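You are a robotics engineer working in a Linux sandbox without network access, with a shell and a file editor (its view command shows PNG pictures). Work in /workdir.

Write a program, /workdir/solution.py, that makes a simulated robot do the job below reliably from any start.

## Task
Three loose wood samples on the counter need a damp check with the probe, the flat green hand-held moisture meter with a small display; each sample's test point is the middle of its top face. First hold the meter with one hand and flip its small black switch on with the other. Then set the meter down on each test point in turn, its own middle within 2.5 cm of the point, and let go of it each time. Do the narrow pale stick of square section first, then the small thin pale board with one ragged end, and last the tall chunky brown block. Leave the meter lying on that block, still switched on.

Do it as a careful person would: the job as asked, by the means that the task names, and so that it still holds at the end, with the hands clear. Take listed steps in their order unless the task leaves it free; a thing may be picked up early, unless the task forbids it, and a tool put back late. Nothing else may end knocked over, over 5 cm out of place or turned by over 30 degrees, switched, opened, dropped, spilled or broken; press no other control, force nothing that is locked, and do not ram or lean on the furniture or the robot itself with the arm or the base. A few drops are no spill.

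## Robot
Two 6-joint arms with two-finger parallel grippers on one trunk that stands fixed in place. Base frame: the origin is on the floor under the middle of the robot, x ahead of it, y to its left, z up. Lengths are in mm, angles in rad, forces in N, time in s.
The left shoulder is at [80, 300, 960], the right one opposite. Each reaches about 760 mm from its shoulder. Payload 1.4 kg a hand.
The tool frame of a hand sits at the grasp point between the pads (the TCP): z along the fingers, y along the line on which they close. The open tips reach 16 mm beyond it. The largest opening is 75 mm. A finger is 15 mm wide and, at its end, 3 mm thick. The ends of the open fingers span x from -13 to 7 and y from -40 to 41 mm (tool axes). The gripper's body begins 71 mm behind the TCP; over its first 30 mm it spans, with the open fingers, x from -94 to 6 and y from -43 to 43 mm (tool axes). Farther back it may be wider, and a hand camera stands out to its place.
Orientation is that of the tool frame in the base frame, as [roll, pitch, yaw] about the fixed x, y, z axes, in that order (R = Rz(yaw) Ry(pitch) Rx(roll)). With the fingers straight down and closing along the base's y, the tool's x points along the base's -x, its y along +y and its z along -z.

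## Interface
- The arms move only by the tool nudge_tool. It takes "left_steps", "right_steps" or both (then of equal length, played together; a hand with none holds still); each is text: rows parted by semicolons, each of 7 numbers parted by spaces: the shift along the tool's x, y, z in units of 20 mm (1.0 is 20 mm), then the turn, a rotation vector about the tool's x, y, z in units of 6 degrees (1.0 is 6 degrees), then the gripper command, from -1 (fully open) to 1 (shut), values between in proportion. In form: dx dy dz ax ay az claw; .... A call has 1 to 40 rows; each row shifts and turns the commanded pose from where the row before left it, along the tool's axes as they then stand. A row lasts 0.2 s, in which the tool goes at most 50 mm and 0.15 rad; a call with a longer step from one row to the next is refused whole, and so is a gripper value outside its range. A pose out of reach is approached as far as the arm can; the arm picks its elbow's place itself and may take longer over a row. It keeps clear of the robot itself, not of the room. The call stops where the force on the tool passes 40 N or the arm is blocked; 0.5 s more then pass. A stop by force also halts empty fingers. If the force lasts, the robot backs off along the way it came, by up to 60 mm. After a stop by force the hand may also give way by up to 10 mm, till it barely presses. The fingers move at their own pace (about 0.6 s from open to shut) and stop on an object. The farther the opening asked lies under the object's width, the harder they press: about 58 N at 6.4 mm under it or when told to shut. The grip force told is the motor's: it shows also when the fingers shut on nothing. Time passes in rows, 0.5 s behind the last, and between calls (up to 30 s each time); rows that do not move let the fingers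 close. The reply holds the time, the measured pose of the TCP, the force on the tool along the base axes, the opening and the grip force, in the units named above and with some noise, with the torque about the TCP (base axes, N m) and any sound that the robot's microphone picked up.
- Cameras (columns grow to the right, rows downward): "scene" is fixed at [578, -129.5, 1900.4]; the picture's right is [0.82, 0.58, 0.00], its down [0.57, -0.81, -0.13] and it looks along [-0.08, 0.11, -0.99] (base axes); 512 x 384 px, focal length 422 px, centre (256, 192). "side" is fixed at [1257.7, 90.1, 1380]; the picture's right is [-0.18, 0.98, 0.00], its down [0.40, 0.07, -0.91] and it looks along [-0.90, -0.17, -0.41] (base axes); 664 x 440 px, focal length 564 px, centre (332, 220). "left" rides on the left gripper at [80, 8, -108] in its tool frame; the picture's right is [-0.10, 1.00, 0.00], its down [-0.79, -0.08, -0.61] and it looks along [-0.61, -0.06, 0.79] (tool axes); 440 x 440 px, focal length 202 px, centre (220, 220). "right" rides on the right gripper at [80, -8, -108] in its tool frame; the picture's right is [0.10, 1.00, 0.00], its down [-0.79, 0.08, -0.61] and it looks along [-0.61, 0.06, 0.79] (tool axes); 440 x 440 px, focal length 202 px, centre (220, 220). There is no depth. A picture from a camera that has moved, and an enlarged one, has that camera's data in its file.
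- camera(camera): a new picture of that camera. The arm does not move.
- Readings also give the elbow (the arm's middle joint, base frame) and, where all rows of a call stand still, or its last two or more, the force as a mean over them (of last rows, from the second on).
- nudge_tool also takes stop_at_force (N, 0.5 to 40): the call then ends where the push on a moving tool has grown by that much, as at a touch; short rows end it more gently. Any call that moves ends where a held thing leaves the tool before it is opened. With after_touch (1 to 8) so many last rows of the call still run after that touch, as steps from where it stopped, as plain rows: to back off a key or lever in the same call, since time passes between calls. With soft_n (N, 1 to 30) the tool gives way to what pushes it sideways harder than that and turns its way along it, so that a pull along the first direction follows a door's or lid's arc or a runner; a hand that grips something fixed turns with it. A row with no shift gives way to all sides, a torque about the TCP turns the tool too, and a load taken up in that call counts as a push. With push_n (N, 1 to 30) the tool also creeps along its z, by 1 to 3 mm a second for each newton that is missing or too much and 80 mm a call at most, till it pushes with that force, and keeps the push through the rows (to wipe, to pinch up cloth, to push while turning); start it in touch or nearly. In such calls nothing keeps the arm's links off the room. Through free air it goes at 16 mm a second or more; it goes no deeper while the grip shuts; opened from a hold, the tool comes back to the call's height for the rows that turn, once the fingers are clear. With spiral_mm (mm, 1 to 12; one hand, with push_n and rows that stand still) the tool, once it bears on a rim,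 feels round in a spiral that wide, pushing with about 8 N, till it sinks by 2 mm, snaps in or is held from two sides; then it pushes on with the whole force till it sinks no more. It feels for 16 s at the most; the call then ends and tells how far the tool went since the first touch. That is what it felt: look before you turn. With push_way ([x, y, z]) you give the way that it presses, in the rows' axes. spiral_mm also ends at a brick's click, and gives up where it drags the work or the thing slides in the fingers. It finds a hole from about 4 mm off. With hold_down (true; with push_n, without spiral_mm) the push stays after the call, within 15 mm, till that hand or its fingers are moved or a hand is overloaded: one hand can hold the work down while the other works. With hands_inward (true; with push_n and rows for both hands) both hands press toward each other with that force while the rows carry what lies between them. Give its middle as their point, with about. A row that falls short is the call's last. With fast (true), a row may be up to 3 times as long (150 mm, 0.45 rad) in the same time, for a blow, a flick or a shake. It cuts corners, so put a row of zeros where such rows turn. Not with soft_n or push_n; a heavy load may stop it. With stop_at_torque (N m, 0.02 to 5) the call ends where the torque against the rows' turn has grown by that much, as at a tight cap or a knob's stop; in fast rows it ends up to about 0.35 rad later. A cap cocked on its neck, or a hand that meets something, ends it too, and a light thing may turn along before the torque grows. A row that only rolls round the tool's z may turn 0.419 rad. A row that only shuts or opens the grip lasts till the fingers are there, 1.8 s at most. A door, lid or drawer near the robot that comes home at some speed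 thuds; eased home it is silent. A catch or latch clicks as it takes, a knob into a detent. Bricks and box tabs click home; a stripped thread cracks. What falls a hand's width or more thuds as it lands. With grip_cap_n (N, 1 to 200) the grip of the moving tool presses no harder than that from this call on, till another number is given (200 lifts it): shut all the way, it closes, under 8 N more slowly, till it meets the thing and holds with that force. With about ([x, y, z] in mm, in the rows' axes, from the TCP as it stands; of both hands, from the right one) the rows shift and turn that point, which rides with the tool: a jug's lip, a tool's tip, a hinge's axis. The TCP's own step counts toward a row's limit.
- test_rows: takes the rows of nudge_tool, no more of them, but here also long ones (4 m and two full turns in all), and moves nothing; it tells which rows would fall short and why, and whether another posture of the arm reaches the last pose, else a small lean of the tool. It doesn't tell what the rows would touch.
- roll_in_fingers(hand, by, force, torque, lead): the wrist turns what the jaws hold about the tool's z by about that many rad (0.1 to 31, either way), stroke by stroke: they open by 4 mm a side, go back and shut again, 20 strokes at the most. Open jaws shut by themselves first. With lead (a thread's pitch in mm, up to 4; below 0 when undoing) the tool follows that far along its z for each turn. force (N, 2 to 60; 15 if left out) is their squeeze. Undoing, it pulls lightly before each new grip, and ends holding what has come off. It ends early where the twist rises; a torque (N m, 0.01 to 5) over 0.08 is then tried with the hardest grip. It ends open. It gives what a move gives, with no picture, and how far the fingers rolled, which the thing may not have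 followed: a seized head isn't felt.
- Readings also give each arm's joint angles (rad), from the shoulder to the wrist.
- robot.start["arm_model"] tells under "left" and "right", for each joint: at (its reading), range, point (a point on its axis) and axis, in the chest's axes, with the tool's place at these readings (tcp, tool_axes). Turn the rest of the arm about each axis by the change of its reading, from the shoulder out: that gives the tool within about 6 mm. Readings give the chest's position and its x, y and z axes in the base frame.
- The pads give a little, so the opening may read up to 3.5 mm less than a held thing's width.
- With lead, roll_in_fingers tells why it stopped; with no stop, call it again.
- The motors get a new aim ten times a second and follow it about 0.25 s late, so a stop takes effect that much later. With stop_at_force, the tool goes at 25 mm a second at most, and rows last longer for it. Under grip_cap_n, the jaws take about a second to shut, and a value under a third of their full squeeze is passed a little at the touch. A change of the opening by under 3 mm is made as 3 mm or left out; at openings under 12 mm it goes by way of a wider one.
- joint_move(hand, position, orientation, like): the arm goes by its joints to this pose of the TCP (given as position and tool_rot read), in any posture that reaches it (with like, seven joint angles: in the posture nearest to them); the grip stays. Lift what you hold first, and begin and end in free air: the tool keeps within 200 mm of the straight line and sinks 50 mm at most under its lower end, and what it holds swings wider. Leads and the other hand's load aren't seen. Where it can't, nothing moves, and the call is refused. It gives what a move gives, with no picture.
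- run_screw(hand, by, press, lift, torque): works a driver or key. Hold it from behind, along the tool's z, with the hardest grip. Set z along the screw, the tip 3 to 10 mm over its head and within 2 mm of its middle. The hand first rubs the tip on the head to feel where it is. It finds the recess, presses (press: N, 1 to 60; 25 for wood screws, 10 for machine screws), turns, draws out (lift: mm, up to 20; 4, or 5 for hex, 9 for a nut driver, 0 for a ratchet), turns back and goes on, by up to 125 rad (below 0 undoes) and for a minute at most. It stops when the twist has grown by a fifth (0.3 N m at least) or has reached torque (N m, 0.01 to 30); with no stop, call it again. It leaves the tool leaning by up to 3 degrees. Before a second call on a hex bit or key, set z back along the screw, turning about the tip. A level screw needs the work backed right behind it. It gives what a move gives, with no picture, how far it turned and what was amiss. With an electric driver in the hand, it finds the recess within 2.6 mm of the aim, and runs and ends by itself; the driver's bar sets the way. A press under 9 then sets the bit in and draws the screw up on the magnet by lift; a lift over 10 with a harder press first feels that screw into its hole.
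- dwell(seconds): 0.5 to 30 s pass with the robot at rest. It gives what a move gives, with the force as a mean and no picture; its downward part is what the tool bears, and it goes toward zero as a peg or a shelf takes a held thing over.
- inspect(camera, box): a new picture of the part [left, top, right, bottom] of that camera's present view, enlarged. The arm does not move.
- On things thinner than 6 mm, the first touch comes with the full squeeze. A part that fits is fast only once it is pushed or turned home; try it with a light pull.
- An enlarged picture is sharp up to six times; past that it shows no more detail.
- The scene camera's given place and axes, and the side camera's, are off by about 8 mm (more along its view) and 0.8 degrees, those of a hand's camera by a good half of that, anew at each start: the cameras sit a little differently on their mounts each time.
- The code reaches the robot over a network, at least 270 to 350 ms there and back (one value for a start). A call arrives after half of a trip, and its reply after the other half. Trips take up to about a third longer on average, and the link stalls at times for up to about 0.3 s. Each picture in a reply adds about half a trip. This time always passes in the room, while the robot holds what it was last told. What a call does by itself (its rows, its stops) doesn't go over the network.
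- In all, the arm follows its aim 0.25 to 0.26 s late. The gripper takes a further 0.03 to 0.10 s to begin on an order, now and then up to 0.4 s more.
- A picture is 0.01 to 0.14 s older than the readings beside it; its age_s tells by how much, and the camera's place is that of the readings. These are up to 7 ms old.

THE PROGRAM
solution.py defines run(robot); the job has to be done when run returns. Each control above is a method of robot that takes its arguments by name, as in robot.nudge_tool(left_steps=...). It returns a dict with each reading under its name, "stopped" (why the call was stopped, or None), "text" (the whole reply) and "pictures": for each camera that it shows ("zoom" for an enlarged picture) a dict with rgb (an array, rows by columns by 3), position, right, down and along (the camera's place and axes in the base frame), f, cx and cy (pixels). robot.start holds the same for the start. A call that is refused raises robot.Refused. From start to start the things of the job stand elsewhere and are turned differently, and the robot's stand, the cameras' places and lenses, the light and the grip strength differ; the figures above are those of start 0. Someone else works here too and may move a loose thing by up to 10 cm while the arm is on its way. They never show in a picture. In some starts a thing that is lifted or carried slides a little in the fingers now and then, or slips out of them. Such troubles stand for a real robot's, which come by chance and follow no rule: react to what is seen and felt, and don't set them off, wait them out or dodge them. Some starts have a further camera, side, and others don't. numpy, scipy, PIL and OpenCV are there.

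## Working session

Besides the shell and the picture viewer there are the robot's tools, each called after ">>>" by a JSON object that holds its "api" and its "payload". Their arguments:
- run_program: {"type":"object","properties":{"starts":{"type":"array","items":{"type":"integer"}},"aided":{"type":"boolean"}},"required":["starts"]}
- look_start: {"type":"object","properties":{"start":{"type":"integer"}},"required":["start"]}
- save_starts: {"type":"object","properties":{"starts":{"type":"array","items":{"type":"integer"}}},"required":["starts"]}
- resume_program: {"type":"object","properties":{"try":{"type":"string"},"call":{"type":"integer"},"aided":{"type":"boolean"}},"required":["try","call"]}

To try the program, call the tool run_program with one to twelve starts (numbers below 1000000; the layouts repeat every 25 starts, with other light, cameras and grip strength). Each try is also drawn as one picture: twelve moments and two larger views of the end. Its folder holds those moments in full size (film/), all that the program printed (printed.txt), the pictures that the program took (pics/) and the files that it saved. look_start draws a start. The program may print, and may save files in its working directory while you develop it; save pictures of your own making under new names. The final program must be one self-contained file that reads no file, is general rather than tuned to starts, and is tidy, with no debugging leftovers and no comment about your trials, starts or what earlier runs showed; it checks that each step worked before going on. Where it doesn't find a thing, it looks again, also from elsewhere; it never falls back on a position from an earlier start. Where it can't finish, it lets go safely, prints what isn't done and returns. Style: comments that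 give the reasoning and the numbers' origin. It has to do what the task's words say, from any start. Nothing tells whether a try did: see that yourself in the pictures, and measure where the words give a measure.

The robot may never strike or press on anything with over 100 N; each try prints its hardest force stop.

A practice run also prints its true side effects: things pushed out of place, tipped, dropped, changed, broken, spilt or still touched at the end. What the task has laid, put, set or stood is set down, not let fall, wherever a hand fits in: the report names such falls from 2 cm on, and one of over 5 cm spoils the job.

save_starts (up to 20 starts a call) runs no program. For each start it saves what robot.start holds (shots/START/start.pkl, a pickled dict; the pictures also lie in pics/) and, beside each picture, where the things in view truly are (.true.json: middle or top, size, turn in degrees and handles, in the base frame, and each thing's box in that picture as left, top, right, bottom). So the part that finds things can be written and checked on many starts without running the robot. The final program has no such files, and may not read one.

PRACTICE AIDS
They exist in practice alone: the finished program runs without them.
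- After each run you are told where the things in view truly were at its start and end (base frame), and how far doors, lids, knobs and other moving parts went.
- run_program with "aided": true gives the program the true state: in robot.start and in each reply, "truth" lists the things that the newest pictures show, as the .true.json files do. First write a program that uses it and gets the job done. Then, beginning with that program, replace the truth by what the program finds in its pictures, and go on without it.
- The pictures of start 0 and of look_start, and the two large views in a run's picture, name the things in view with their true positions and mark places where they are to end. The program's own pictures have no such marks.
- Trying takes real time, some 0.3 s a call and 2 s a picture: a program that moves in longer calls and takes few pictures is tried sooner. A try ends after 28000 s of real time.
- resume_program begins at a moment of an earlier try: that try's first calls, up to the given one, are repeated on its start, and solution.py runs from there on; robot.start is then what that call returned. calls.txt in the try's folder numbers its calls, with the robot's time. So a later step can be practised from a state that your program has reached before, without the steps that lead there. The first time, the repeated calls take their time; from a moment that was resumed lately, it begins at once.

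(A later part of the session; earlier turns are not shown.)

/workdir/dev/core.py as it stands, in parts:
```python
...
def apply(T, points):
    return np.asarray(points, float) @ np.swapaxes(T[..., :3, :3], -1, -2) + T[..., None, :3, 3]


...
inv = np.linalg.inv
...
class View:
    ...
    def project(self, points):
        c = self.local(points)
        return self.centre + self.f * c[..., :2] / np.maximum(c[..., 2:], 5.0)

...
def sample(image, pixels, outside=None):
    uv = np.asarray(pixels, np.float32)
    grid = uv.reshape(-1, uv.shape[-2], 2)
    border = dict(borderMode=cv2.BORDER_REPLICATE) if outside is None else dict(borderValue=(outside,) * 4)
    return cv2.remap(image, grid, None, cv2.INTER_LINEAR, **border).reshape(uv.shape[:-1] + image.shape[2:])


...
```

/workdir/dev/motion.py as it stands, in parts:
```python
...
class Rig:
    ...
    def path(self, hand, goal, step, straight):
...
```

```bash
cd /workdir; cat dev/core.py
```

```text
import pickle
import cv2
import numpy as np
from scipy.spatial.transform import Rotation

DEG = np.pi / 180
HANDS = ("left", "right")
COUNTER_Z = 900.0


def pose(place=(0, 0, 0), turn=(0, 0, 0)):
    T = np.eye(4)
    T[:3, :3] = Rotation.from_rotvec(np.array(turn, float)).as_matrix()
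    T[:3, 3] = place
    return T


def flat(x, y, z, yaw):
    return pose((x, y, z), (0, 0, yaw))


def apply(T, points):
    return np.asarray(points, float) @ np.swapaxes(T[..., :3, :3], -1, -2) + T[..., None, :3, 3]


def shifted(T, by):
    return pose(by) @ T


def rotvec(T):
    return Rotation.from_matrix(T[:3, :3]).as_rotvec()


def yaw_of(T):
    return np.arctan2(T[1, 0], T[0, 0])


inv = np.linalg.inv


def tilted(tilt):
    return pose(turn=(0, np.pi - tilt, 0))


# ---------------------------------------------------------------- kinematics
BASE = {"left": np.array([60.0, 300.0, 960.0]), "right": np.array([60.0, -300.0, 960.0])}
SHOULDER, UPPER, FORE, FORE_BEND, WRIST = 20.0, 264.0, 252.2, 0.2404, 74.1
WRIST_IN_TOOL = np.array([-44.0, 0.0, -166.2])
JOINT_MIN = np.array([-2.5, -1.536, 0.035, -1.536, -1.536, -2.06])
JOINT_MAX = np.array([2.5, 2.059, 3.054, 1.536, 1.536, 2.06])


def joints_for(hand, T):
    R = T[..., :3, :3]
    w = T[..., :3, 3] + R @ WRIST_IN_TOOL - BASE[hand]
    swing = np.arctan2(w[..., 1], w[..., 0])
    out = np.stack([np.cos(swing), np.sin(swing), 0 * swing], -1)
    side = np.stack([-np.sin(swing), np.cos(swing), 0 * swing], -1)
    z = R[..., 2]
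    pitch = np.arctan2((z * out).sum(-1), z[..., 2]) % (2 * np.pi)
    pitch = np.where(pitch > 1.6 * np.pi, pitch - 2 * np.pi, pitch)
    wave = np.arcsin(np.clip((z * side).sum(-1), -1, 1))
    under = np.cos(pitch)[..., None] * out - np.sin(pitch)[..., None] * np.array([0, 0, 1.0])
    roll = np.arctan2(-(R[..., 1] * under).sum(-1), (R[..., 0] * under).sum(-1))
    r = np.hypot(w[..., 0], w[..., 1]) - SHOULDER - WRIST * np.sin(pitch)
    h = w[..., 2] - WRIST * np.cos(pitch)
    span = np.hypot(r, h)
    bend = np.arccos(np.clip((span ** 2 - UPPER ** 2 - FORE ** 2) / (2 * UPPER * FORE), -1, 1))
    lean = np.arctan2(r, h) - np.arctan2(FORE * np.sin(bend), UPPER + FORE * np.cos(bend))
    elbow = bend + FORE_BEND
    return np.stack([swing, lean, elbow, pitch - lean - elbow, wave, roll], -1), span


def tool_at(hand, q):
    swing, lean, elbow, nod, wave, roll = q
    T = (pose(BASE[hand], (0, 0, swing)) @ pose((SHOULDER, 0, 0), (0, lean, 0))
         @ pose((0, 0, UPPER), (0, elbow, 0))
         @ pose((-FORE * np.sin(FORE_BEND), 0, FORE * np.cos(FORE_BEND)), (0, nod, 0))
         @ pose((0, 0, WRIST), (-wave, 0, 0)) @ pose(turn=(0, 0, roll)))
    return T @ pose(-WRIST_IN_TOOL)


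def slack(hand, T):
    q, span = joints_for(hand, T)
    room = np.minimum(q - JOINT_MIN, JOINT_MAX - q).min(-1)
    return np.minimum(UPPER + FORE - span, 100 * room)


# ---------------------------------------------------------------- vision
class View:
    def __init__(self, picture, T=None):
        self.rgb = picture["rgb"]
        self.f, self.centre = picture["f"], np.array([picture["cx"], picture["cy"]]) - 0.5
        self.T = np.eye(4)
        axes = np.array([picture[k] for k in ("right", "down", "along")]).T
        self.T[:3, :3] = Rotation.from_matrix(axes).as_matrix()
        self.T[:3, 3] = picture["position"]
        if T is not None:
            self.T = T
        soft = cv2.GaussianBlur(self.rgb.astype(np.float32), (0, 0), 1.0)
        r, g, b = cv2.split(soft)
        self.green = (g - np.maximum(r, b)) / (g + 30)
        self.bright = np.log(soft.mean(2) + 20)
        self.hidden = np.zeros(g.shape, np.uint8)

    def local(self, points):
        return (np.asarray(points, float) - self.T[:3, 3]) @ self.T[:3, :3]

    def project(self, points):
        c = self.local(points)
        return self.centre + self.f * c[..., :2] / np.maximum(c[..., 2:], 5.0)

    def on_plane(self, pixels, z):
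        d = (np.asarray(pixels, float) - self.centre) / self.f
        rays = np.concatenate([d, np.ones_like(d[..., :1])], -1) @ self.T[:3, :3].T
        return self.T[:3, 3] + rays * (z - self.T[2, 3]) / rays[..., 2:]

    def free(self, pixels):
        return sample(self.hidden, pixels, 255) == 0


def sample(image, pixels, outside=None):
    uv = np.asarray(pixels, np.float32)
    grid = uv.reshape(-1, uv.shape[-2], 2)
    border = dict(borderMode=cv2.BORDER_REPLICATE) if outside is None else dict(borderValue=(outside,) * 4)
    return cv2.remap(image, grid, None, cv2.INTER_LINEAR, **border).reshape(uv.shape[:-1] + image.shape[2:])


def meter_ring(inset, z, m):
    pts = []
    rear, front = m['rr'] - inset, m['rf'] - inset
    for a in np.linspace(np.pi, np.pi / 2 + 0.08, 6):
        pts.append((m['x0'] + m['rr'] + rear * np.cos(a), m['w0'] - m['rr'] + rear * np.sin(a), z))
    pts.append((m['xk'], m['w1'] - inset, z))
    for a in np.linspace(np.pi / 2, 0, 6):
        pts.append((m['x1'] - m['rf'] + front * np.cos(a), m['w1'] - m['rf'] + front * np.sin(a), z))
    pts = np.array(pts)
    return np.vstack([pts, pts[::-1] * (1, -1, 1)])

M = dict(x0=-72., x1=58., w0=21.3, w1=26., xk=-6., rr=11., rf=9., zb=13.5, fil=5., d0=5.5, d1=31.7, dw=19., dz=24.5, H=24.)
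def build(m):
    global SHELL, DISPLAY
    SHELL = np.vstack([meter_ring(0, m['zb'], m)] + [meter_ring(m['fil'] * (1 - np.cos(a)), m['H'] - m['fil'] * (1 - np.sin(a)), m) for a in np.linspace(0, np.pi / 2, 4)])
    DISPLAY = np.array([(m['d0'], -m['dw'], m['dz']), (m['d1'], -m['dw'], m['dz']), (m['d1'], m['dw'], m['dz']), (m['d0'], m['dw'], m['dz'])])
build(M)


def along(view, T, starts, ends, spacing=5.0):
    a, b = view.project(apply(T, starts)), view.project(apply(T, ends))
    length = np.minimum(np.linalg.norm(b - a, axis=1), 2000)
    marks = np.r_[0, np.cumsum(length)]
    s = np.arange(spacing / 2, marks[-1], spacing)
    k = np.searchsorted(marks, s, "right") - 1
    share = ((s - marks[k]) / length[k])[:, None]
    way = (b - a)[k] / np.linalg.norm(b - a, axis=1)[k, None]
    return starts[k] + share * (ends - starts)[k], way[:, ::-1] * (1, -1)


def outline(view, T, vertices):
    ring = vertices[cv2.convexHull(view.project(apply(T, vertices)).astype(np.float32), returnPoints=False)[:, 0]]
    return along(view, T, ring, np.roll(ring, -1, 0))


def meter_edges(view, T):
    yield (*outline(view, T, SHELL), lambda px: -np.gradient(np.clip(sample(view.green, px), -0.03, 0.10), axis=1) / 0.13)
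    eye = apply(inv(T), [view.T[:3, 3]])[0] - DISPLAY.mean(0)
    if eye[2] > 0.12 * np.linalg.norm(eye):
        yield (*outline(view, T, DISPLAY), lambda px: -np.gradient(sample(view.bright, px), axis=1) / 0.8)


def find_steps(view, T, edges, reach):
    found = []
    for points, normals, contrast in edges(view, T):
        px = view.project(apply(T, points))
        keep = view.free(px + 2 * normals) & view.free(px - 2 * normals) if len(px) else []
        if not np.any(keep):
            continue
        points, normals, px = points[keep], normals[keep], px[keep]
        offsets = np.arange(-np.ceil(reach) - 2, np.ceil(reach) + 2.5)
        step = contrast(px[:, None] + offsets[None, :, None] * normals[:, None])
        weighed = step * np.exp(-0.5 * (offsets / reach) ** 2)
        k = 2 + weighed[:, 2:-2].argmax(1)
        rows = np.arange(len(k))[:, None]
        near = np.maximum(step[rows, k[:, None] + np.arange(-2, 3)], 0) + 1e-6
        offset = offsets[k] + near ** 2 @ np.arange(-2, 3) / (near ** 2).sum(1)
        found.append((points, normals, px + offset[:, None] * normals, np.clip(near.sum(1) / 0.4, 0, 1)))
    return [np.concatenate(part) for part in zip(*found)]


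def fit(view, guess, edges, doubt, reaches, start=None):
    """doubt: 6 standard deviations (shift, turn) in the thing's own axes."""
    T = guess if start is None else start
    per_mm = view.f / np.linalg.norm(view.local(T[:3, 3]))
    prior = 1 / np.square(doubt)
    for reach in reaches:
        reach = max(reach * per_mm, 2.5)
        steps = find_steps(view, T, edges, reach)
        if not steps:
            return T, 0.0, None
        points, normals, seen, strength = steps
        for _ in range(3):
            c = view.local(apply(T, points))
            miss = ((seen - view.project(apply(T, points))) * normals).sum(1)
            pull = view.f / c[:, 2:] * np.c_[normals, -(normals * c[:, :2]).sum(1) / c[:, 2]]
            pull = pull @ view.T[:3, :3].T @ T[:3, :3]
            J = np.c_[pull, np.cross(points, pull)]
            scale = max(reach / 3, 1.0)
            weight = strength / (1 + (miss / scale) ** 2) ** 2 / (8 * scale ** 2)
            off = inv(guess) @ T
            H = J.T @ (J * weight[:, None]) + np.diag(prior)
            d = np.linalg.solve(H, J.T @ (weight * miss) - prior * np.r_[off[:3, 3], rotvec(off)])
            T = T @ pose(d[:3], d[3:])
    good = np.mean(strength * (np.abs(miss) < max(2.0, 0.8 * per_mm)))
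    return T, good, dict(sd=np.sqrt(np.diag(inv(H))), seen=seen, miss=miss, strength=strength)


def green_patch(view):
    mask = cv2.morphologyEx((view.green > 0.045).astype(np.uint8), cv2.MORPH_OPEN, np.ones((3, 3)))
    count, labels, stats, _ = cv2.connectedComponentsWithStats(mask)
    if count < 2:
        return None
    return cv2.convexHull(cv2.findNonZero((labels == 1 + stats[1:, 4].argmax()).astype(np.uint8)))


def centred(view, T, patch):
    seen = cv2.moments(patch)
    for _ in range(4):
        mask = np.zeros_like(view.hidden)
        cv2.fillConvexPoly(mask, cv2.convexHull(np.round(view.project(apply(T, SHELL))).astype(np.int32)), 1)
        drawn = cv2.moments(mask, True)
        if drawn["m00"] < 20:
            break
        depth = view.local(T[:3, 3])[2]
        move = [(seen[k] / seen["m00"] - drawn[k] / drawn["m00"]) * depth / view.f for k in ("m10", "m01")]
        T = shifted(T, view.T[:3, :2] @ move)
    return T


def draw(view, T, edges, info=None, k=2):
    im = cv2.resize(view.rgb[:, :, ::-1].copy(), None, fx=k, fy=k, interpolation=cv2.INTER_CUBIC)
    im[cv2.resize(view.hidden, None, fx=k, fy=k) > 0, 0] = 160
    for points, normals, _ in edges(view, T):
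        for u in view.project(apply(T, points)):
            cv2.circle(im, tuple(int(round((x + .5) * k - .5)) for x in u), 1, (0, 0, 255), -1)
    if info:
        for u, s in zip(info['seen'], info['strength']):
            if s > 0.5: cv2.circle(im, tuple(int(round((x + .5) * k - .5)) for x in u), 1, (255, 255, 0), -1)
    return im
```

```bash
cd /workdir; cat dev/motion.py; cat dev/e2.py; cat dev/e3.py
```

```text
CAMERA_IN_TOOL = {}


class Rig:
    def __init__(self, robot):
        self.robot, self.reading = robot, robot.start
        self.aim = {h: self.tool(h) for h in HANDS}
        self.claw = {h: -1.0 for h in HANDS}
        self.cams = {n: View(p) for n, p in robot.start["pictures"].items()}
        self.mount = {h: inv(self.tool(h)) @ self.cams[h].T for h in HANDS}
        self.log = []; self.moves = []

    def tool(self, hand):
        T = pose(self.reading[hand + "_position"])
        T[:3, :3] = Rotation.from_euler("xyz", self.reading[hand + "_tool_rot"]).as_matrix()
        return T

    def width(self, hand):
        return self.reading[hand + "_gripper_width"]

    def force(self, hand):
        return np.array(self.reading[hand + "_ft_force"])

    def path(self, hand, goal, step, straight):
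        start = self.aim[hand]
        change = inv(start) @ goal
        n = int(np.ceil(max(np.linalg.norm(change[:3, 3]) / step, np.linalg.norm(rotvec(change)) / (step * 0.004), 0.5)))
        if straight:
            return [start @ pose(change[:3, 3] * s, rotvec(change) * s) for s in np.arange(1, n + 1) / n]
        a, b = joints_for(hand, start)[0], joints_for(hand, goal)[0]
        return [tool_at(hand, a + (b - a) * s) for s in np.arange(1, n + 1) / n]

    def play(self, paths, **options):
        n = max(map(len, paths.values()))
        steps = {}
        for hand, path in paths.items():
            path = [self.aim[hand]] + path + path[-1:] * (n - len(path))
            rows = [inv(a) @ b for a, b in zip(path, path[1:])]
            steps[hand + "_steps"] = ";".join(" ".join("%.4f" % v for v in (*r[:3, 3] / 20, *rotvec(r) / (6 * DEG), self.claw[hand])) for r in rows)
        before = {h: self.tool(h) for h in paths}
        self.reading = self.robot.nudge_tool(**steps, **options)
        for h, path in paths.items():
            self.moves.append(dict(hand=h, aim0=self.aim[h], path=path, tool0=before[h], tool=self.tool(h), q=self.reading[h + '_joint angles'], F=self.force(h), w=self.width(h), t=self.reading['time_s'], stop=self.reading['stopped']))
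        for hand, path in paths.items():
            short = [v for k, v in self.reading.items() if k.startswith(hand + " hand out of reach")]
            self.aim[hand] = self.tool(hand) if short or self.reading["stopped"] else path[-1]
            D = self.tool(hand) @ inv(path[-1]); 
            print(f"{self.reading['time_s']:6.1f} {hand:5s} to", path[-1][:3, 3].round(1), 'err', (self.tool(hand) - path[-1])[:3, 3].round(1), (rotvec(D) / DEG).round(1), 'F', self.force(hand), 'w', self.width(hand), self.reading[hand + '_gripper_force'], self.reading['stopped'] or '', short or '', {k: v for k, v in self.reading.items() if 'sound' in k or 'heard' in k} or '')
        return self.reading["stopped"]

    def move(self, hand, goal, step=20, straight=True, **options):
        return self.play({hand: self.path(hand, goal, step, straight)}, **options)

    def settle(self, hand, goal, within=1.0, tries=3):
        for _ in range(tries):
            left = inv(self.tool(hand)) @ goal
            if np.linalg.norm(left[:3, 3]) < within and np.linalg.norm(rotvec(left)) < 1 * DEG:
                break
            self.move(hand, self.aim[hand] @ left, 5)
        print('        left over', (self.tool(hand) - goal)[:3, 3].round(1))

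    def jaws(self, hand, width, **options):
        self.claw[hand] = 1 - 2 * width / 75
        self.play({hand: [self.aim[hand]] * 2}, **options)

    def look(self, name, points=None, margin=15, tag=''):
        whole = self.cams[name]
        if name in HANDS:
            whole.T = self.tool(name) @ self.mount[name]
        if points is None:
            reply = self.robot.camera(camera=name); picture = reply["pictures"][name]
        else:
            size = np.array(whole.rgb.shape[1::-1])
            px = whole.project(points)
            pad = margin * whole.f / max(np.median(whole.local(points)[:, 2]), 50)
            low, high = np.clip(px.min(0) - pad, 0, size), np.clip(px.max(0) + pad, 0, size)
            half = size / 2 * np.clip(((high - low) / size).max(), 1 / 6, 1)
            middle = np.clip((low + high) / 2, half, size - half)
            reply = self.robot.inspect(camera=name, box=[int(v) for v in (*middle - half, *middle + half)]); picture = reply["pictures"]["zoom"]
        self.log.append(dict(tag=tag, cam=name, pic=picture, truth=reply.get('truth'), tool={h: self.tool(h) for h in HANDS}, width={h: self.width(h) for h in HANDS}, T=whole.T.copy()))
        self.tr = {t['name']: t for t in reply.get('truth', [])}
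        return View(picture, whole.T.copy())

    def save(self):
        pickle.dump(self.log, open('log.pkl', 'wb')); pickle.dump(self.moves, open('moves.pkl', 'wb'))

def true_meter(T):
    t = T['moisture meter']
    return flat(*t['centre'][:2], t['centre'][2] - 12, (t['yaw'] + 90) * DEG)
def show(name, D):
    print('   ', name, D[:3, 3].round(1), (rotvec(D) / DEG).round(1))

def run(robot):
    g = Rig(robot)
    try: work(g)
    finally: g.save()
def see(g, hand, G, tag, coarse=True):
    v = g.look(hand, apply(G, SHELL), 15, tag)
    S = centred(v, G, green_patch(v)) if coarse else G
    T, good, info = fit(v, G, meter_edges, [20, 20, 20, .07, .07, .07], (10, 6, 4, 2, 1.5, 1), S)
    cv2.imwrite(f'd_{len(g.log):02d}_{tag}.png', draw(v, T, meter_edges, info))
    show(f'{tag} good {good:.2f} change', inv(G) @ T)
    if 'moisture meter' in g.tr:
        show('  vs truth', inv(true_meter(g.tr)) @ T); print('     tilt', g.tr['moisture meter']['tilt'], 'switch', g.tr.get('meter switch', {}).get('now'))
    return T
def work(g):
    g.play({h: g.path(h, shifted(g.aim[h], (0, 0, 100)), 20, True) for h in HANDS})
    g.play({h: g.path(h, pose((g.aim[h][0,3]+10, s * 310, 1040)) @ tilted(20 * DEG), 20, False) for h, s in zip(HANDS, (1, -1))})
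    for h in HANDS: g.look(h, apply(g.tool(h), [(0, -40, 16), (0, 40, 16)]), 12, 'tips')
    park = {h: pose((300, s * 330, 1100)) @ tilted(55 * DEG) for h, s in zip(HANDS, (1, -1))}
    g.play({h: g.path(h, park[h], 25, False) for h in HANDS})
    g.look('scene', tag='scene')
    G = true_meter(g.tr)
    grip = pose((20, 0, 17)) @ tilted(40 * DEG)
    g.move('left', shifted(G @ grip, (-40, 0, 90)), 25, False)
    G = see(g, 'left', G, 'far')
    g.move('left', shifted(G @ grip, (-15, 0, 40)))
    g.settle('left', shifted(G @ grip, (-15, 0, 40)))
    G = see(g, 'left', G, 'near')
    g.move('left', g.aim['left'] @ inv(g.tool('left')) @ G @ grip, 10)
    g.settle('left', G @ grip)
    G = see(g, 'left', G, 'at', False)
    g.look('left')
    g.jaws('left', 0)
    G = see(g, 'left', G, 'shut', False)
    held = inv(g.tool('left')) @ G
    g.move('left', shifted(g.aim['left'], (-20, 0, 70)))
    G = see(g, 'left', g.tool('left') @ held, 'lifted', False)
    held = inv(g.tool('left')) @ G
    g.move('left', flat(500, 40, 1000, -30 * DEG) @ inv(held), 20, False)
    G = see(g, 'left', g.tool('left') @ held, 'offered', False)
    g.look('scene', apply(G, SHELL), 60)
    d = 20 * DEG
    R = np.eye(4); R[:3, :3] = np.array([(1, 0, 0), (0, -np.sin(d), -np.cos(d)), (0, np.cos(d), -np.sin(d))]).T
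    def finger(x, y, z): return pose((x, y, z)) @ R @ pose((0, 0, -16))
    g.claw['right'] = 1
    g.move('right', G @ finger(-65, -50, 60), 25, False)
    g.look('right')
    G = see(g, 'right', G, 'flipfar')
    g.move('right', g.aim['right'] @ inv(g.tool('right')) @ G @ finger(-65, -10, 48), 10); g.settle('right', G @ finger(-65, -10, 48))
    G = see(g, 'right', G, 'flipnear', False)
    g.move('right', g.aim['right'] @ inv(g.tool('right')) @ G @ finger(-62, 8, 30), 10); g.settle('right', G @ finger(-62, 8, 30))
    G = see(g, 'right', G, 'flipat', False)
    g.look('left', apply(G, [(-60, -30, 20), (-60, 30, 45)]), 10)
    g.look('side', apply(G, SHELL), 100); g.look('scene', apply(G, SHELL), 100)
    for i in range(12):
        g.move('right', g.aim['right'] @ pose((3, 0, 0)), 3)
        print('   left', g.tool('left')[:3, 3], g.force('left'))
        if i % 2: g.look('right', apply(G, [(-70, 0, 20), (-30, 0, 45)]), 10)
        else: g.look('left', apply(G, [(-60, -30, 20), (-60, 30, 45)]), 10)
        now = g.tr.get('meter switch', {}).get('now'); print('   switch', now)
        if now and now > 45: break
    g.move('right', shifted(g.aim['right'] @ pose((-10, 0, -50)), (0, 0, 10)))
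    G = see(g, 'right', G, 'after', False)
    g.look('scene', apply(G, SHELL), 30); g.look('left', apply(G, SHELL), 10)

def run(robot):
    g = Rig(robot)
    try: work(g)
    finally: g.save()
def corners(t):
    s = np.array(t['size']) / 2
    return apply(flat(*t['centre'], t['yaw'] * DEG), [(a * s[0], b * s[1], c * s[2]) for a in (-1, 1) for b in (-1, 1) for c in (-1, 1)])
def work(g):
    g.play({h: g.path(h, shifted(g.aim[h], (0, 0, 100)), 20, True) for h in HANDS})
    g.play({h: g.path(h, pose((g.aim[h][0,3]+10, s * 310, 1040)) @ tilted(20 * DEG), 20, False) for h, s in zip(HANDS, (1, -1))})
    for h in HANDS: g.look(h, apply(g.tool(h), [(0, -40, 16), (0, 40, 16)]), 12, 'tips')
    park = {h: pose((290, s * 360, 1100), (0, 0, s * 0.2)) @ tilted(55 * DEG) for h, s in zip(HANDS, (1, -1))}
    g.play({h: g.path(h, park[h], 25, False) for h in HANDS})
    g.look('scene', tag='scene')
    T = dict(g.tr)
    names = ('moisture meter', 'pale offcut', 'rough trim block', 'oak block')
    for n in names: g.look('scene', corners(T[n]), 40, 'scene ' + n)
    rng = np.random.default_rng(int(T[names[0]]['centre'][0]))
    for n, h in zip(names, ('left', 'left', 'right', 'right')):
        t = T[n]; c = np.array(t['centre']); c[2] = t['foot_top_z'][1]
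        yaw = 0 if n == names[0] else np.arctan2(*(c - BASE[h])[1::-1]) + rng.uniform(-.3, .3)
        for tilt in range(int(rng.uniform(25, 45)), 70, 3):
            P = flat(*c, yaw) @ pose((-35, 0, 75 if n != names[0] else 55)) @ tilted(tilt * DEG)
            if slack(h, P) > 15: break
        g.move(h, shifted(P, (-40, 0, 70)) if slack(h, shifted(P, (-40, 0, 70))) > 5 else shifted(P, (-90, 0, 70)), 25, False)
        g.move(h, P)
        g.look(h, corners(t), 20, 'hand ' + n)
        if n == names[0]:
            for i in range(10):
                d = rng.normal(0, 5, 3) + (P[:3, 3] - g.aim[h][:3, 3]) * 0.5
                g.move(h, shifted(g.aim[h], d), 5)
        if n in names[1::2]: 
            g.move(h, shifted(g.aim[h], (-70, 0, 50))); g.move(h, park[h], 25, False)
        else: g.move(h, shifted(g.aim[h], (-70, 0, 70)))
    g.look('scene', tag='scene2')
```

View /workdir/start0/pics/000_side.png

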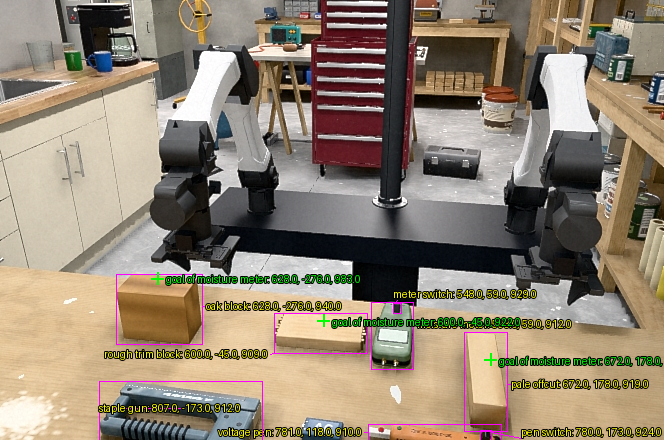

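```bash
cd /workdir; cat dev/tile.py dev/kin.py dev/fr.py; ls runs/006_start1 runs/005_start2 runs/005_start2/pics | head -120; python3 -c "
import pickle,cv2,numpy as np
ims=[]
for s in [1,3,4,5,6,7,8,9,10,11,12,13]:
    L=pickle.load(open(f'runs/006_start{s}/log.pkl','rb'))
    e=[e for e in L if e['tag']=='scene'][0]
    ims.append(cv2.resize(e['pic']['rgb'][:,:,::-1],(512,384)))
cv2.imwrite('dev/t.png',np.vstack([np.hstack(ims[i:i+3]) for i in range(0,12,3)]))
"
```

```text
import sys, cv2, numpy as np
# tile.py out cols width files...
out,cols,w=sys.argv[1],int(sys.argv[2]),int(sys.argv[3]); ims=[]
for f in sys.argv[4:]:
    im=cv2.imread(f); im=cv2.resize(im,(w,int(im.shape[0]*w/im.shape[1])),interpolation=cv2.INTER_AREA if w<im.shape[1] else cv2.INTER_CUBIC)
    cv2.putText(im,f.split('/')[-1][:-4],(4,14),0,0.45,(0,0,255),1); ims.append(im)
h=max(i.shape[0] for i in ims)
ims=[np.vstack([i,np.zeros((h-i.shape[0],w,3),np.uint8)]) for i in ims]
while len(ims)%cols: ims.append(np.zeros((h,w,3),np.uint8))
cv2.imwrite(out,np.vstack([np.hstack(ims[i:i+cols]) for i in range(0,len(ims),cols)]))
import numpy as np, pickle, json
from scipy.spatial.transform import Rotation as Rot
def truth(s):
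    d=pickle.load(open(f'/workdir/shots/{s}/start.pkl','rb'))
    T={}
    for c in d['pictures']:
        for t in json.load(open(f'/workdir/shots/{s}/pics/000_{c}.true.json'))['things']:
            T[t['name']]=t
    return d,T
def rod(a,th):
    K=np.array([[0,-a[2],a[1]],[a[2],0,-a[0]],[-a[1],a[0],0]])
    return np.eye(3)+np.sin(th)*K+(1-np.cos(th))*K@K
class Arm:
    def __init__(s,start,side):
        m=start['arm_model'][side]; keep=[0,1,3,4,5,6]
        o=np.array(start['chest position'])
        s.at=np.array(m['at'])[keep]; s.rng=np.array(m['range'])[keep]
        s.pt=np.array(m['point'])[keep]+o; s.ax=np.array(m['axis'])[keep]; s.ax/=np.linalg.norm(s.ax,axis=1)[:,None]
        s.tcp=np.array(m['tcp'])+o; s.R0=Rot.from_matrix(np.array(m['tool_axes']).T).as_matrix()
    def fk(s,q):
        R=np.eye(3);t=np.zeros(3);P=[];A=[]
        for i in range(6):
            P.append(R@s.pt[i]+t);A.append(R@s.ax[i])
            Ri=rod(s.ax[i],q[i]-s.at[i])
            t=t+R@(s.pt[i]-Ri@s.pt[i]);R=R@Ri
        return R@s.tcp+t,R@s.R0,np.array(P),np.array(A)
    def ik(s,p,R,q0=None):
        q=(s.at if q0 is None else q0).copy()
        for it in range(60):
            pp,RR,P,A=s.fk(q)
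            e=np.r_[p-pp,200*Rot.from_matrix(R@RR.T).as_rotvec()]
            if np.linalg.norm(e)<0.3: return q,0
            J=np.vstack([np.cross(A,pp-P).T,200*A.T])
            dq=np.linalg.solve(J.T@J+25*np.eye(6),J.T@e)
            dq*=min(1,0.4/abs(dq).max())
            q=np.clip(q+dq,s.rng[:,0],s.rng[:,1])
        return q,np.linalg.norm(e)
def Rt(yaw,tilt):
    c,s=np.cos(tilt),np.sin(tilt)
    return rod([0,0,1],yaw)@np.array([[-c,0,-s],[0,1,0],[s,0,-c]]).T
from core import *
import glob
rows=[]
for f in sorted(glob.glob('../runs/006_*/moves.pkl')):
    for m in pickle.load(open(f,'rb')):
        h=m['hand']; qc=joints_for(h,m['path'][-1])[0]; qm=joints_for(h,m['tool'])[0]; q0=joints_for(h,m['tool0'])[0]
        qp=joints_for(h,([m['aim0']]+m['path'])[-2])[0]
        rows.append((qm-q0,qc-qm,qc-qp,qm))
R=np.array(rows)
import PIL.Image
im=np.full((700,1500,3),255,np.uint8)
for j in range(6):
    ox,oy=(j%3)*500+250,(j//3)*350+175
    cv2.line(im,(ox-240,oy),(ox+240,oy),(200,200,200));cv2.line(im,(ox,oy-170),(ox,oy+170),(200,200,200))
    for k in (-.02,-.01,.01,.02): cv2.line(im,(ox-240,int(oy-k*4000)),(ox+240,int(oy-k*4000)),(235,235,235))
    for d,l,s,q in R[:,:,j]:
        cv2.circle(im,(int(ox+np.arcsinh(d/0.02)*45),int(oy-l*4000)),2,(255,0,0) if s>0 else (0,0,255),-1)
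    mv=(abs(R[:,0,j])>0.01)&(R[:,0,j]*R[:,2,j]>0)
    for sg in (1,-1):
        k=mv&(R[:,0,j]*sg>0); print(j,sg,np.percentile(R[k,1,j],[10,50,90]).round(4))
cv2.imwrite('t.png',im)
ims=[]
for f in sorted(glob.glob('../runs/006_*/log.pkl')):
    for e in pickle.load(open(f,'rb')):
        if e['tag']=='tips': ims.append(cv2.resize(e['pic']['rgb'][:,:,::-1],(260,260)))
cv2.imwrite('t2.png',np.vstack([np.hstack(ims[i:i+6]) for i in range(0,24,6)]))
runs/005_start2:
calls.txt
d_04_far.png
d_05_near.png
d_06_at.png
d_08_shut.png
d_09_lifted.png
d_10_offered.png
d_13_flipfar.png
d_14_flipnear.png
d_15_flipat.png
d_31_after.png
film
film.png
log.pkl
pics
printed.txt
solution.py

runs/005_start2/pics:
000_left.json
000_left.png
000_right.json
000_right.png
000_scene.json
000_scene.png
000_side.json
000_side.png
003_zoom.json
003_zoom.png
004_zoom.json
004_zoom.png
007_scene.json
007_scene.png
009_zoom.json
009_zoom.png
014_zoom.json
014_zoom.png
020_zoom.json
020_zoom.png
021_left.json
021_left.png
023_zoom.json
023_zoom.png
026_zoom.json
026_zoom.png
028_zoom.json
028_zoom.png
029_zoom.json
029_zoom.png
033_right.json
033_right.png
034_zoom.json
034_zoom.png
040_zoom.json
040_zoom.png
044_zoom.json
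044_zoom.png
046_zoom.json
046_zoom.png
047_zoom.json
047_zoom.png
048_zoom.json
048_zoom.png
050_zoom.json
050_zoom.png
052_zoom.json
052_zoom.png
055_zoom.json
055_zoom.png
057_zoom.json
057_zoom.png
059_zoom.json
059_zoom.png
061_zoom.json
061_zoom.png
064_zoom.json
064_zoom.png
066_zoom.json
066_zoom.png
068_zoom.json
068_zoom.png
071_zoom.json
071_zoom.png
073_zoom.json
073_zoom.png
075_zoom.json
075_zoom.png
078_zoom.json
078_zoom.png
079_zoom.json
079_zoom.png
080_zoom.json
080_zoom.png

runs/006_start1:
calls.txt
film
film.png
log.pkl
moves.pkl
pics
printed.txt
solution.py
```

View /workdir/dev/t.png

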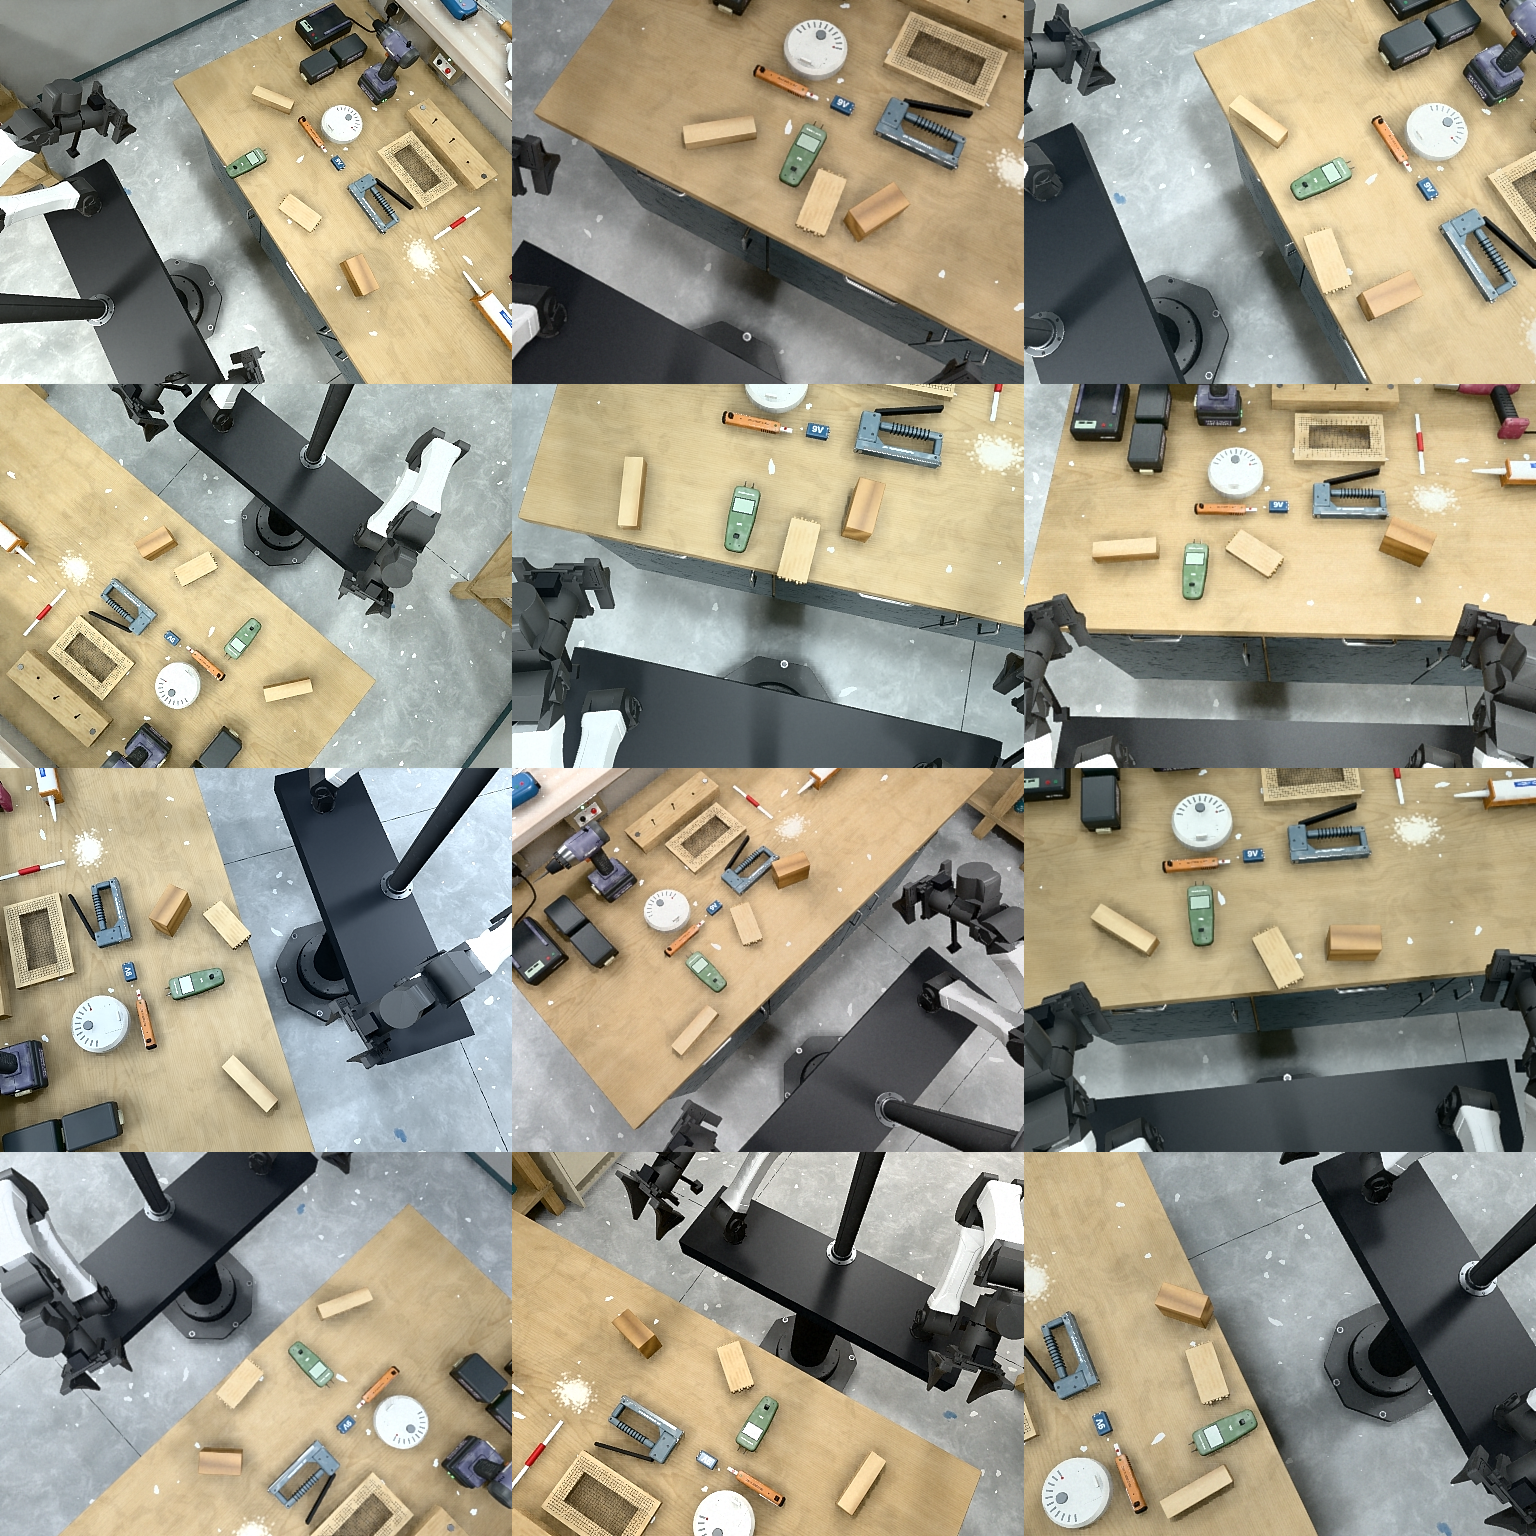

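```bash
cd /workdir
python3 -c "
import pickle,cv2,numpy as np,sys
sys.path.insert(0,'dev')
from core import *
ims=[]
for s in [1,3,4]:
    L=pickle.load(open(f'runs/006_start{s}/log.pkl','rb'))
    for e in L:
        if e['tag']=='tips':
            v=View(e['pic'],e['T']); im=cv2.resize(np.clip(255*(e['pic']['rgb'][:,:,::-1]/255.)**0.6,0,255).astype(np.uint8),None,fx=1.2,fy=1.2)
            w=e['width'][e['cam']]/2
            for sg in(1,-1):
              for p in [(0,w,0),(5,w,16),(-5,w,16),(5,w+3,16),(6,w,-20)]:
                u=v.project(apply(e['tool'][e['cam']],[np.array(p)*(1,sg,1)]))[0]*1.2; cv2.circle(im,(int(u[0]),int(u[1])),2,(0,0,255),-1)
            ims.append(im); print(s,e['cam'],e['pic']['rgb'].shape,round(v.f),w*2,(inv(e['tool'][e['cam']])@v.T)[:3,3].round(1))
cv2.imwrite('dev/t.png',np.vstack([np.hstack(ims[i:i+3]) for i in range(0,6,3)]))
"
```

```text
1 left (440, 440, 3) 623 75.0 [  79.     8.8 -108.2]
1 right (440, 440, 3) 627 75.0 [  79.8   -7.4 -108.5]
3 left (440, 440, 3) 627 75.0 [  81.1    7.9 -108.3]
3 right (440, 440, 3) 627 75.0 [  80.5   -8.2 -108.4]
4 left (440, 440, 3) 623 75.0 [  79.6    9.4 -108.1]
4 right (440, 440, 3) 627 75.0 [  80.3   -7.  -108.5]
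```

View /workdir/dev/t.png

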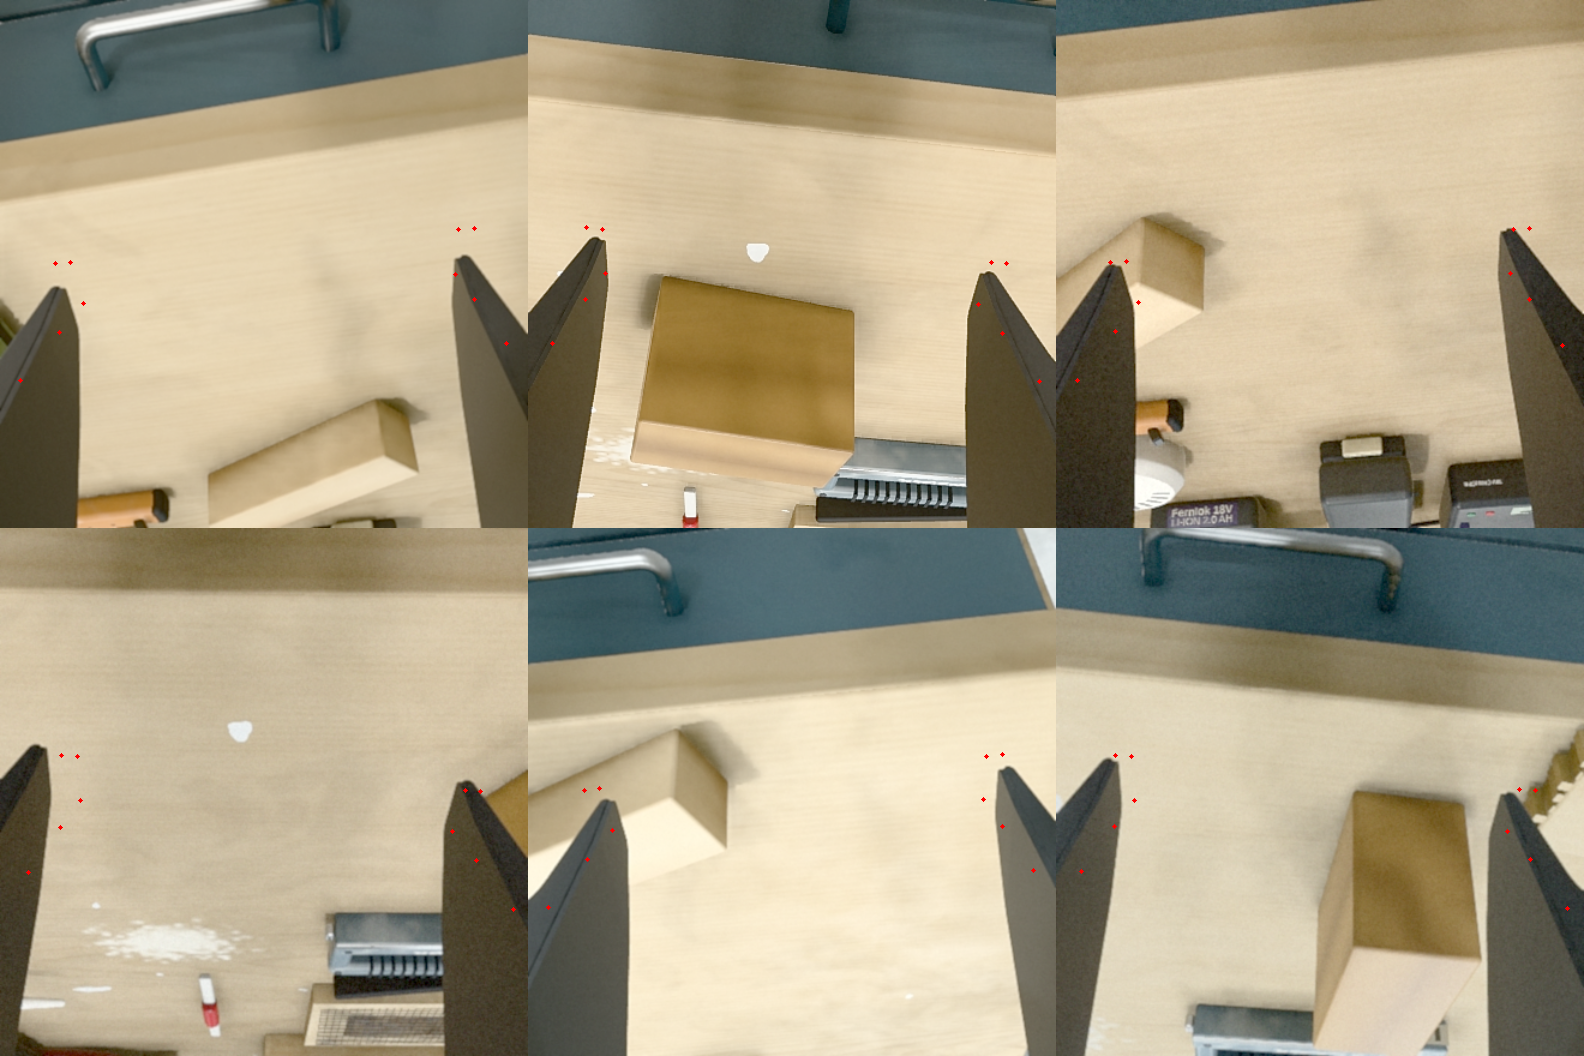

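```bash
cd /workdir; cat > dev/tips.py <<'E'
from core import *
import glob
res=[]; acc={1:[], -1:[]}
for f in sorted(glob.glob('../runs/006_*/log.pkl')):
    for e in pickle.load(open(f,'rb')):
        if e['tag']!='tips': continue
        h=e['cam']; v=View(e['pic'],inv(e['tool'][h])@e['T'])
        b=np.exp(v.bright)-20; dark=(b<0.55*np.median(b)).astype(np.uint8)
        n,lab=cv2.connectedComponents(dark); ap=[]
        for sg in (1,-1):
            u=v.project([(-8,sg*37.5,-8)])[0]; u=np.clip(u,0,439).astype(int)
            l=lab[u[1],u[0]]
            u0=v.project([(4,sg*39,16)])[0]
            ys,xs=np.nonzero((lab==l)); k=(abs(xs-u0[0])<45)&(ys>u0[1]-60); ys,xs=ys[k],xs[k]
            top=ys.min(); ap.append((xs[ys<=top+2].mean(),top-0.5))
        ap=np.array(ap); d=np.c_[(ap-v.centre)/v.f,np.ones(2)]@v.T[:3,:3].T
        # both apexes share x,z and are 78 apart
        A=np.zeros((3,2)); A[:,0]=d[0]; A[:,1]=-d[1]
        s=np.linalg.lstsq(A,[0,78,0],rcond=None)[0]; P=v.T[:3,3]+d*s[:,None]
        mid=P.mean(0); res.append(mid); print(f[8:-8],h,mid.round(1),(P[0]-P[1]).round(1))
        e['mid']=mid; acc[1].append((v,mid,dark))
res=np.array(res); print(np.median(res,0),res.mean(0),res.std(0))
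m=np.median(res,0); m[1]=0
# average picture of the inner-face plane of each finger
X,Z=np.meshgrid(np.arange(-40,20,.1),np.arange(25,-35,-.1)); out=[]
for sg in (1,-1):
    ims=[]
    for v,mid,dark in acc[1]:
        px=v.project(np.stack([X,0*X+sg*37.5,Z],-1)+mid-m); g=sample(np.exp(v.bright)-20,px,np.nan); ims.append(g/np.median(np.exp(v.bright)-20))
    a=np.nanmedian(ims,0); im=cv2.cvtColor(np.clip(np.nan_to_num(a)**.5*230,0,255).astype(np.uint8),cv2.COLOR_GRAY2BGR)
    for x in range(-40,20,10): cv2.line(im,((x+40)*10,0),((x+40)*10,600),(0,0,255) if x==0 else (255,128,0))
    for z in range(-30,25,10): cv2.line(im,(0,(25-z)*10),(600,(25-z)*10),(0,0,255) if z==0 else (255,128,0))
    out.append(im)
cv2.imwrite('t.png',np.hstack(out))
E
cd dev; python3 tips.py 2>&1 | grep -v Warn
```

```text
  a=np.nanmedian(ims,0); im=cv2.cvtColor(np.clip(np.nan_to_num(a)**.5*230,0,255).astype(np.uint8),cv2.COLOR_GRAY2BGR)
006_start1 left [ 2.2 -1.1 11.9] [-0.3 78.  -0.2]
006_start1 right [ 1.3 -0.8 18.8] [-0.2 78.  -0.1]
006_start10 left [12.5 -0.4 10.2] [-0.2 78.  -0.1]
006_start10 right [21.3  3.   6.5] [-3.3 77.8 -1.7]
006_start11 left [21.7 -2.8  9. ] [ 1.2 78.   0.6]
006_start11 right [10.3  2.5 11.7] [-0.5 78.  -0.3]
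006_start12 left [15.5 -1.   7.6] [11.8 75.7  6.2]
006_start12 right [11.6  0.8 17.3] [ 0.1 78.   0.1]
006_start13 left [12.1 -2.1 12.1] [-0.2 78.  -0.1]
006_start13 right [ 2.6  1.9 14. ] [ 0.5 78.   0.3]
006_start3 left [ 4.3 -1.8 17.4] [ 0.5 78.   0.3]
006_start3 right [20.7  3.   4.9] [-6.  77.4 -3.1]
006_start4 left [ 2.9  2.6 15.3] [-0.2 78.  -0.1]
006_start4 right [ 3.6 -3.3 16.8] [ 0.1 78.   0. ]
006_start5 left [ 4.4  5.6 17.4] [-0.1 78.  -0. ]
006_start5 right [ 6.6  1.5 12. ] [ 0.1 78.   0.1]
006_start6 left [20.  -3.3  0.6] [10.1 76.3  5.3]
006_start6 right [ 6.2 -3.6 22.2] [-15.2  73.9  -8.4]
006_start7 left [16.  -4.3  6.5] [-5.3 77.5 -3. ]
006_start7 right [ 8.9  1.  27.6] [ 7.7 77.   4.1]
006_start8 left [16.3  5.2  4.8] [ 1.2 78.   0.7]
006_start8 right [ 5.7 -2.3 19.2] [-0.5 78.  -0.3]
006_start9 left [ 7.5  0.7 14.2] [ 0.1 78.   0. ]
006_start9 right [10. -2. 23.] [-8.7 76.7 -4.6]
[ 9.4583266  -0.6041163  13.06518534] [10.17231405 -0.03845374 13.37314083] [6.44100263 2.71609933 6.38412435]
```

View /workdir/dev/t.png

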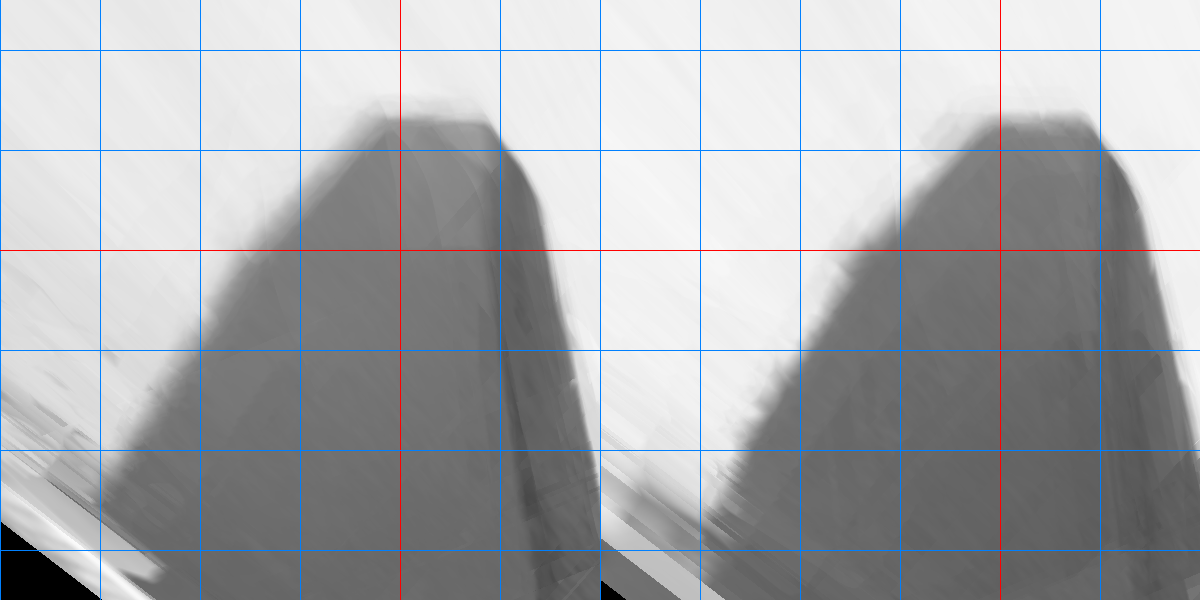

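```bash
cd /workdir; python3 -c "
import pickle,cv2,numpy as np,sys
sys.path.insert(0,'dev')
from core import *
ims=[]
for s in [11,8,13,6,7,12]:
    L=pickle.load(open(f'runs/006_start{s}/log.pkl','rb'))
    for e in L:
        if e['tag']=='tips':
            v=View(e['pic'],e['T']); im=cv2.resize(e['pic']['rgb'][:,:,::-1].copy(),None,fx=.8,fy=.8)
            w=e['width'][e['cam']]/2
            for sg in(1,-1):
              for p in [(4,w+1.5,16)]:
                u=v.project(apply(e['tool'][e['cam']],[np.array(p)*(1,sg,1)]))[0]*.8; cv2.circle(im,(int(u[0]),int(u[1])),2,(0,0,255),-1)
            ims.append(im)
cv2.imwrite('dev/t.png',np.vstack([np.hstack(ims[i:i+4]) for i in range(0,12,4)]))
"
```

```text
(no output)
```

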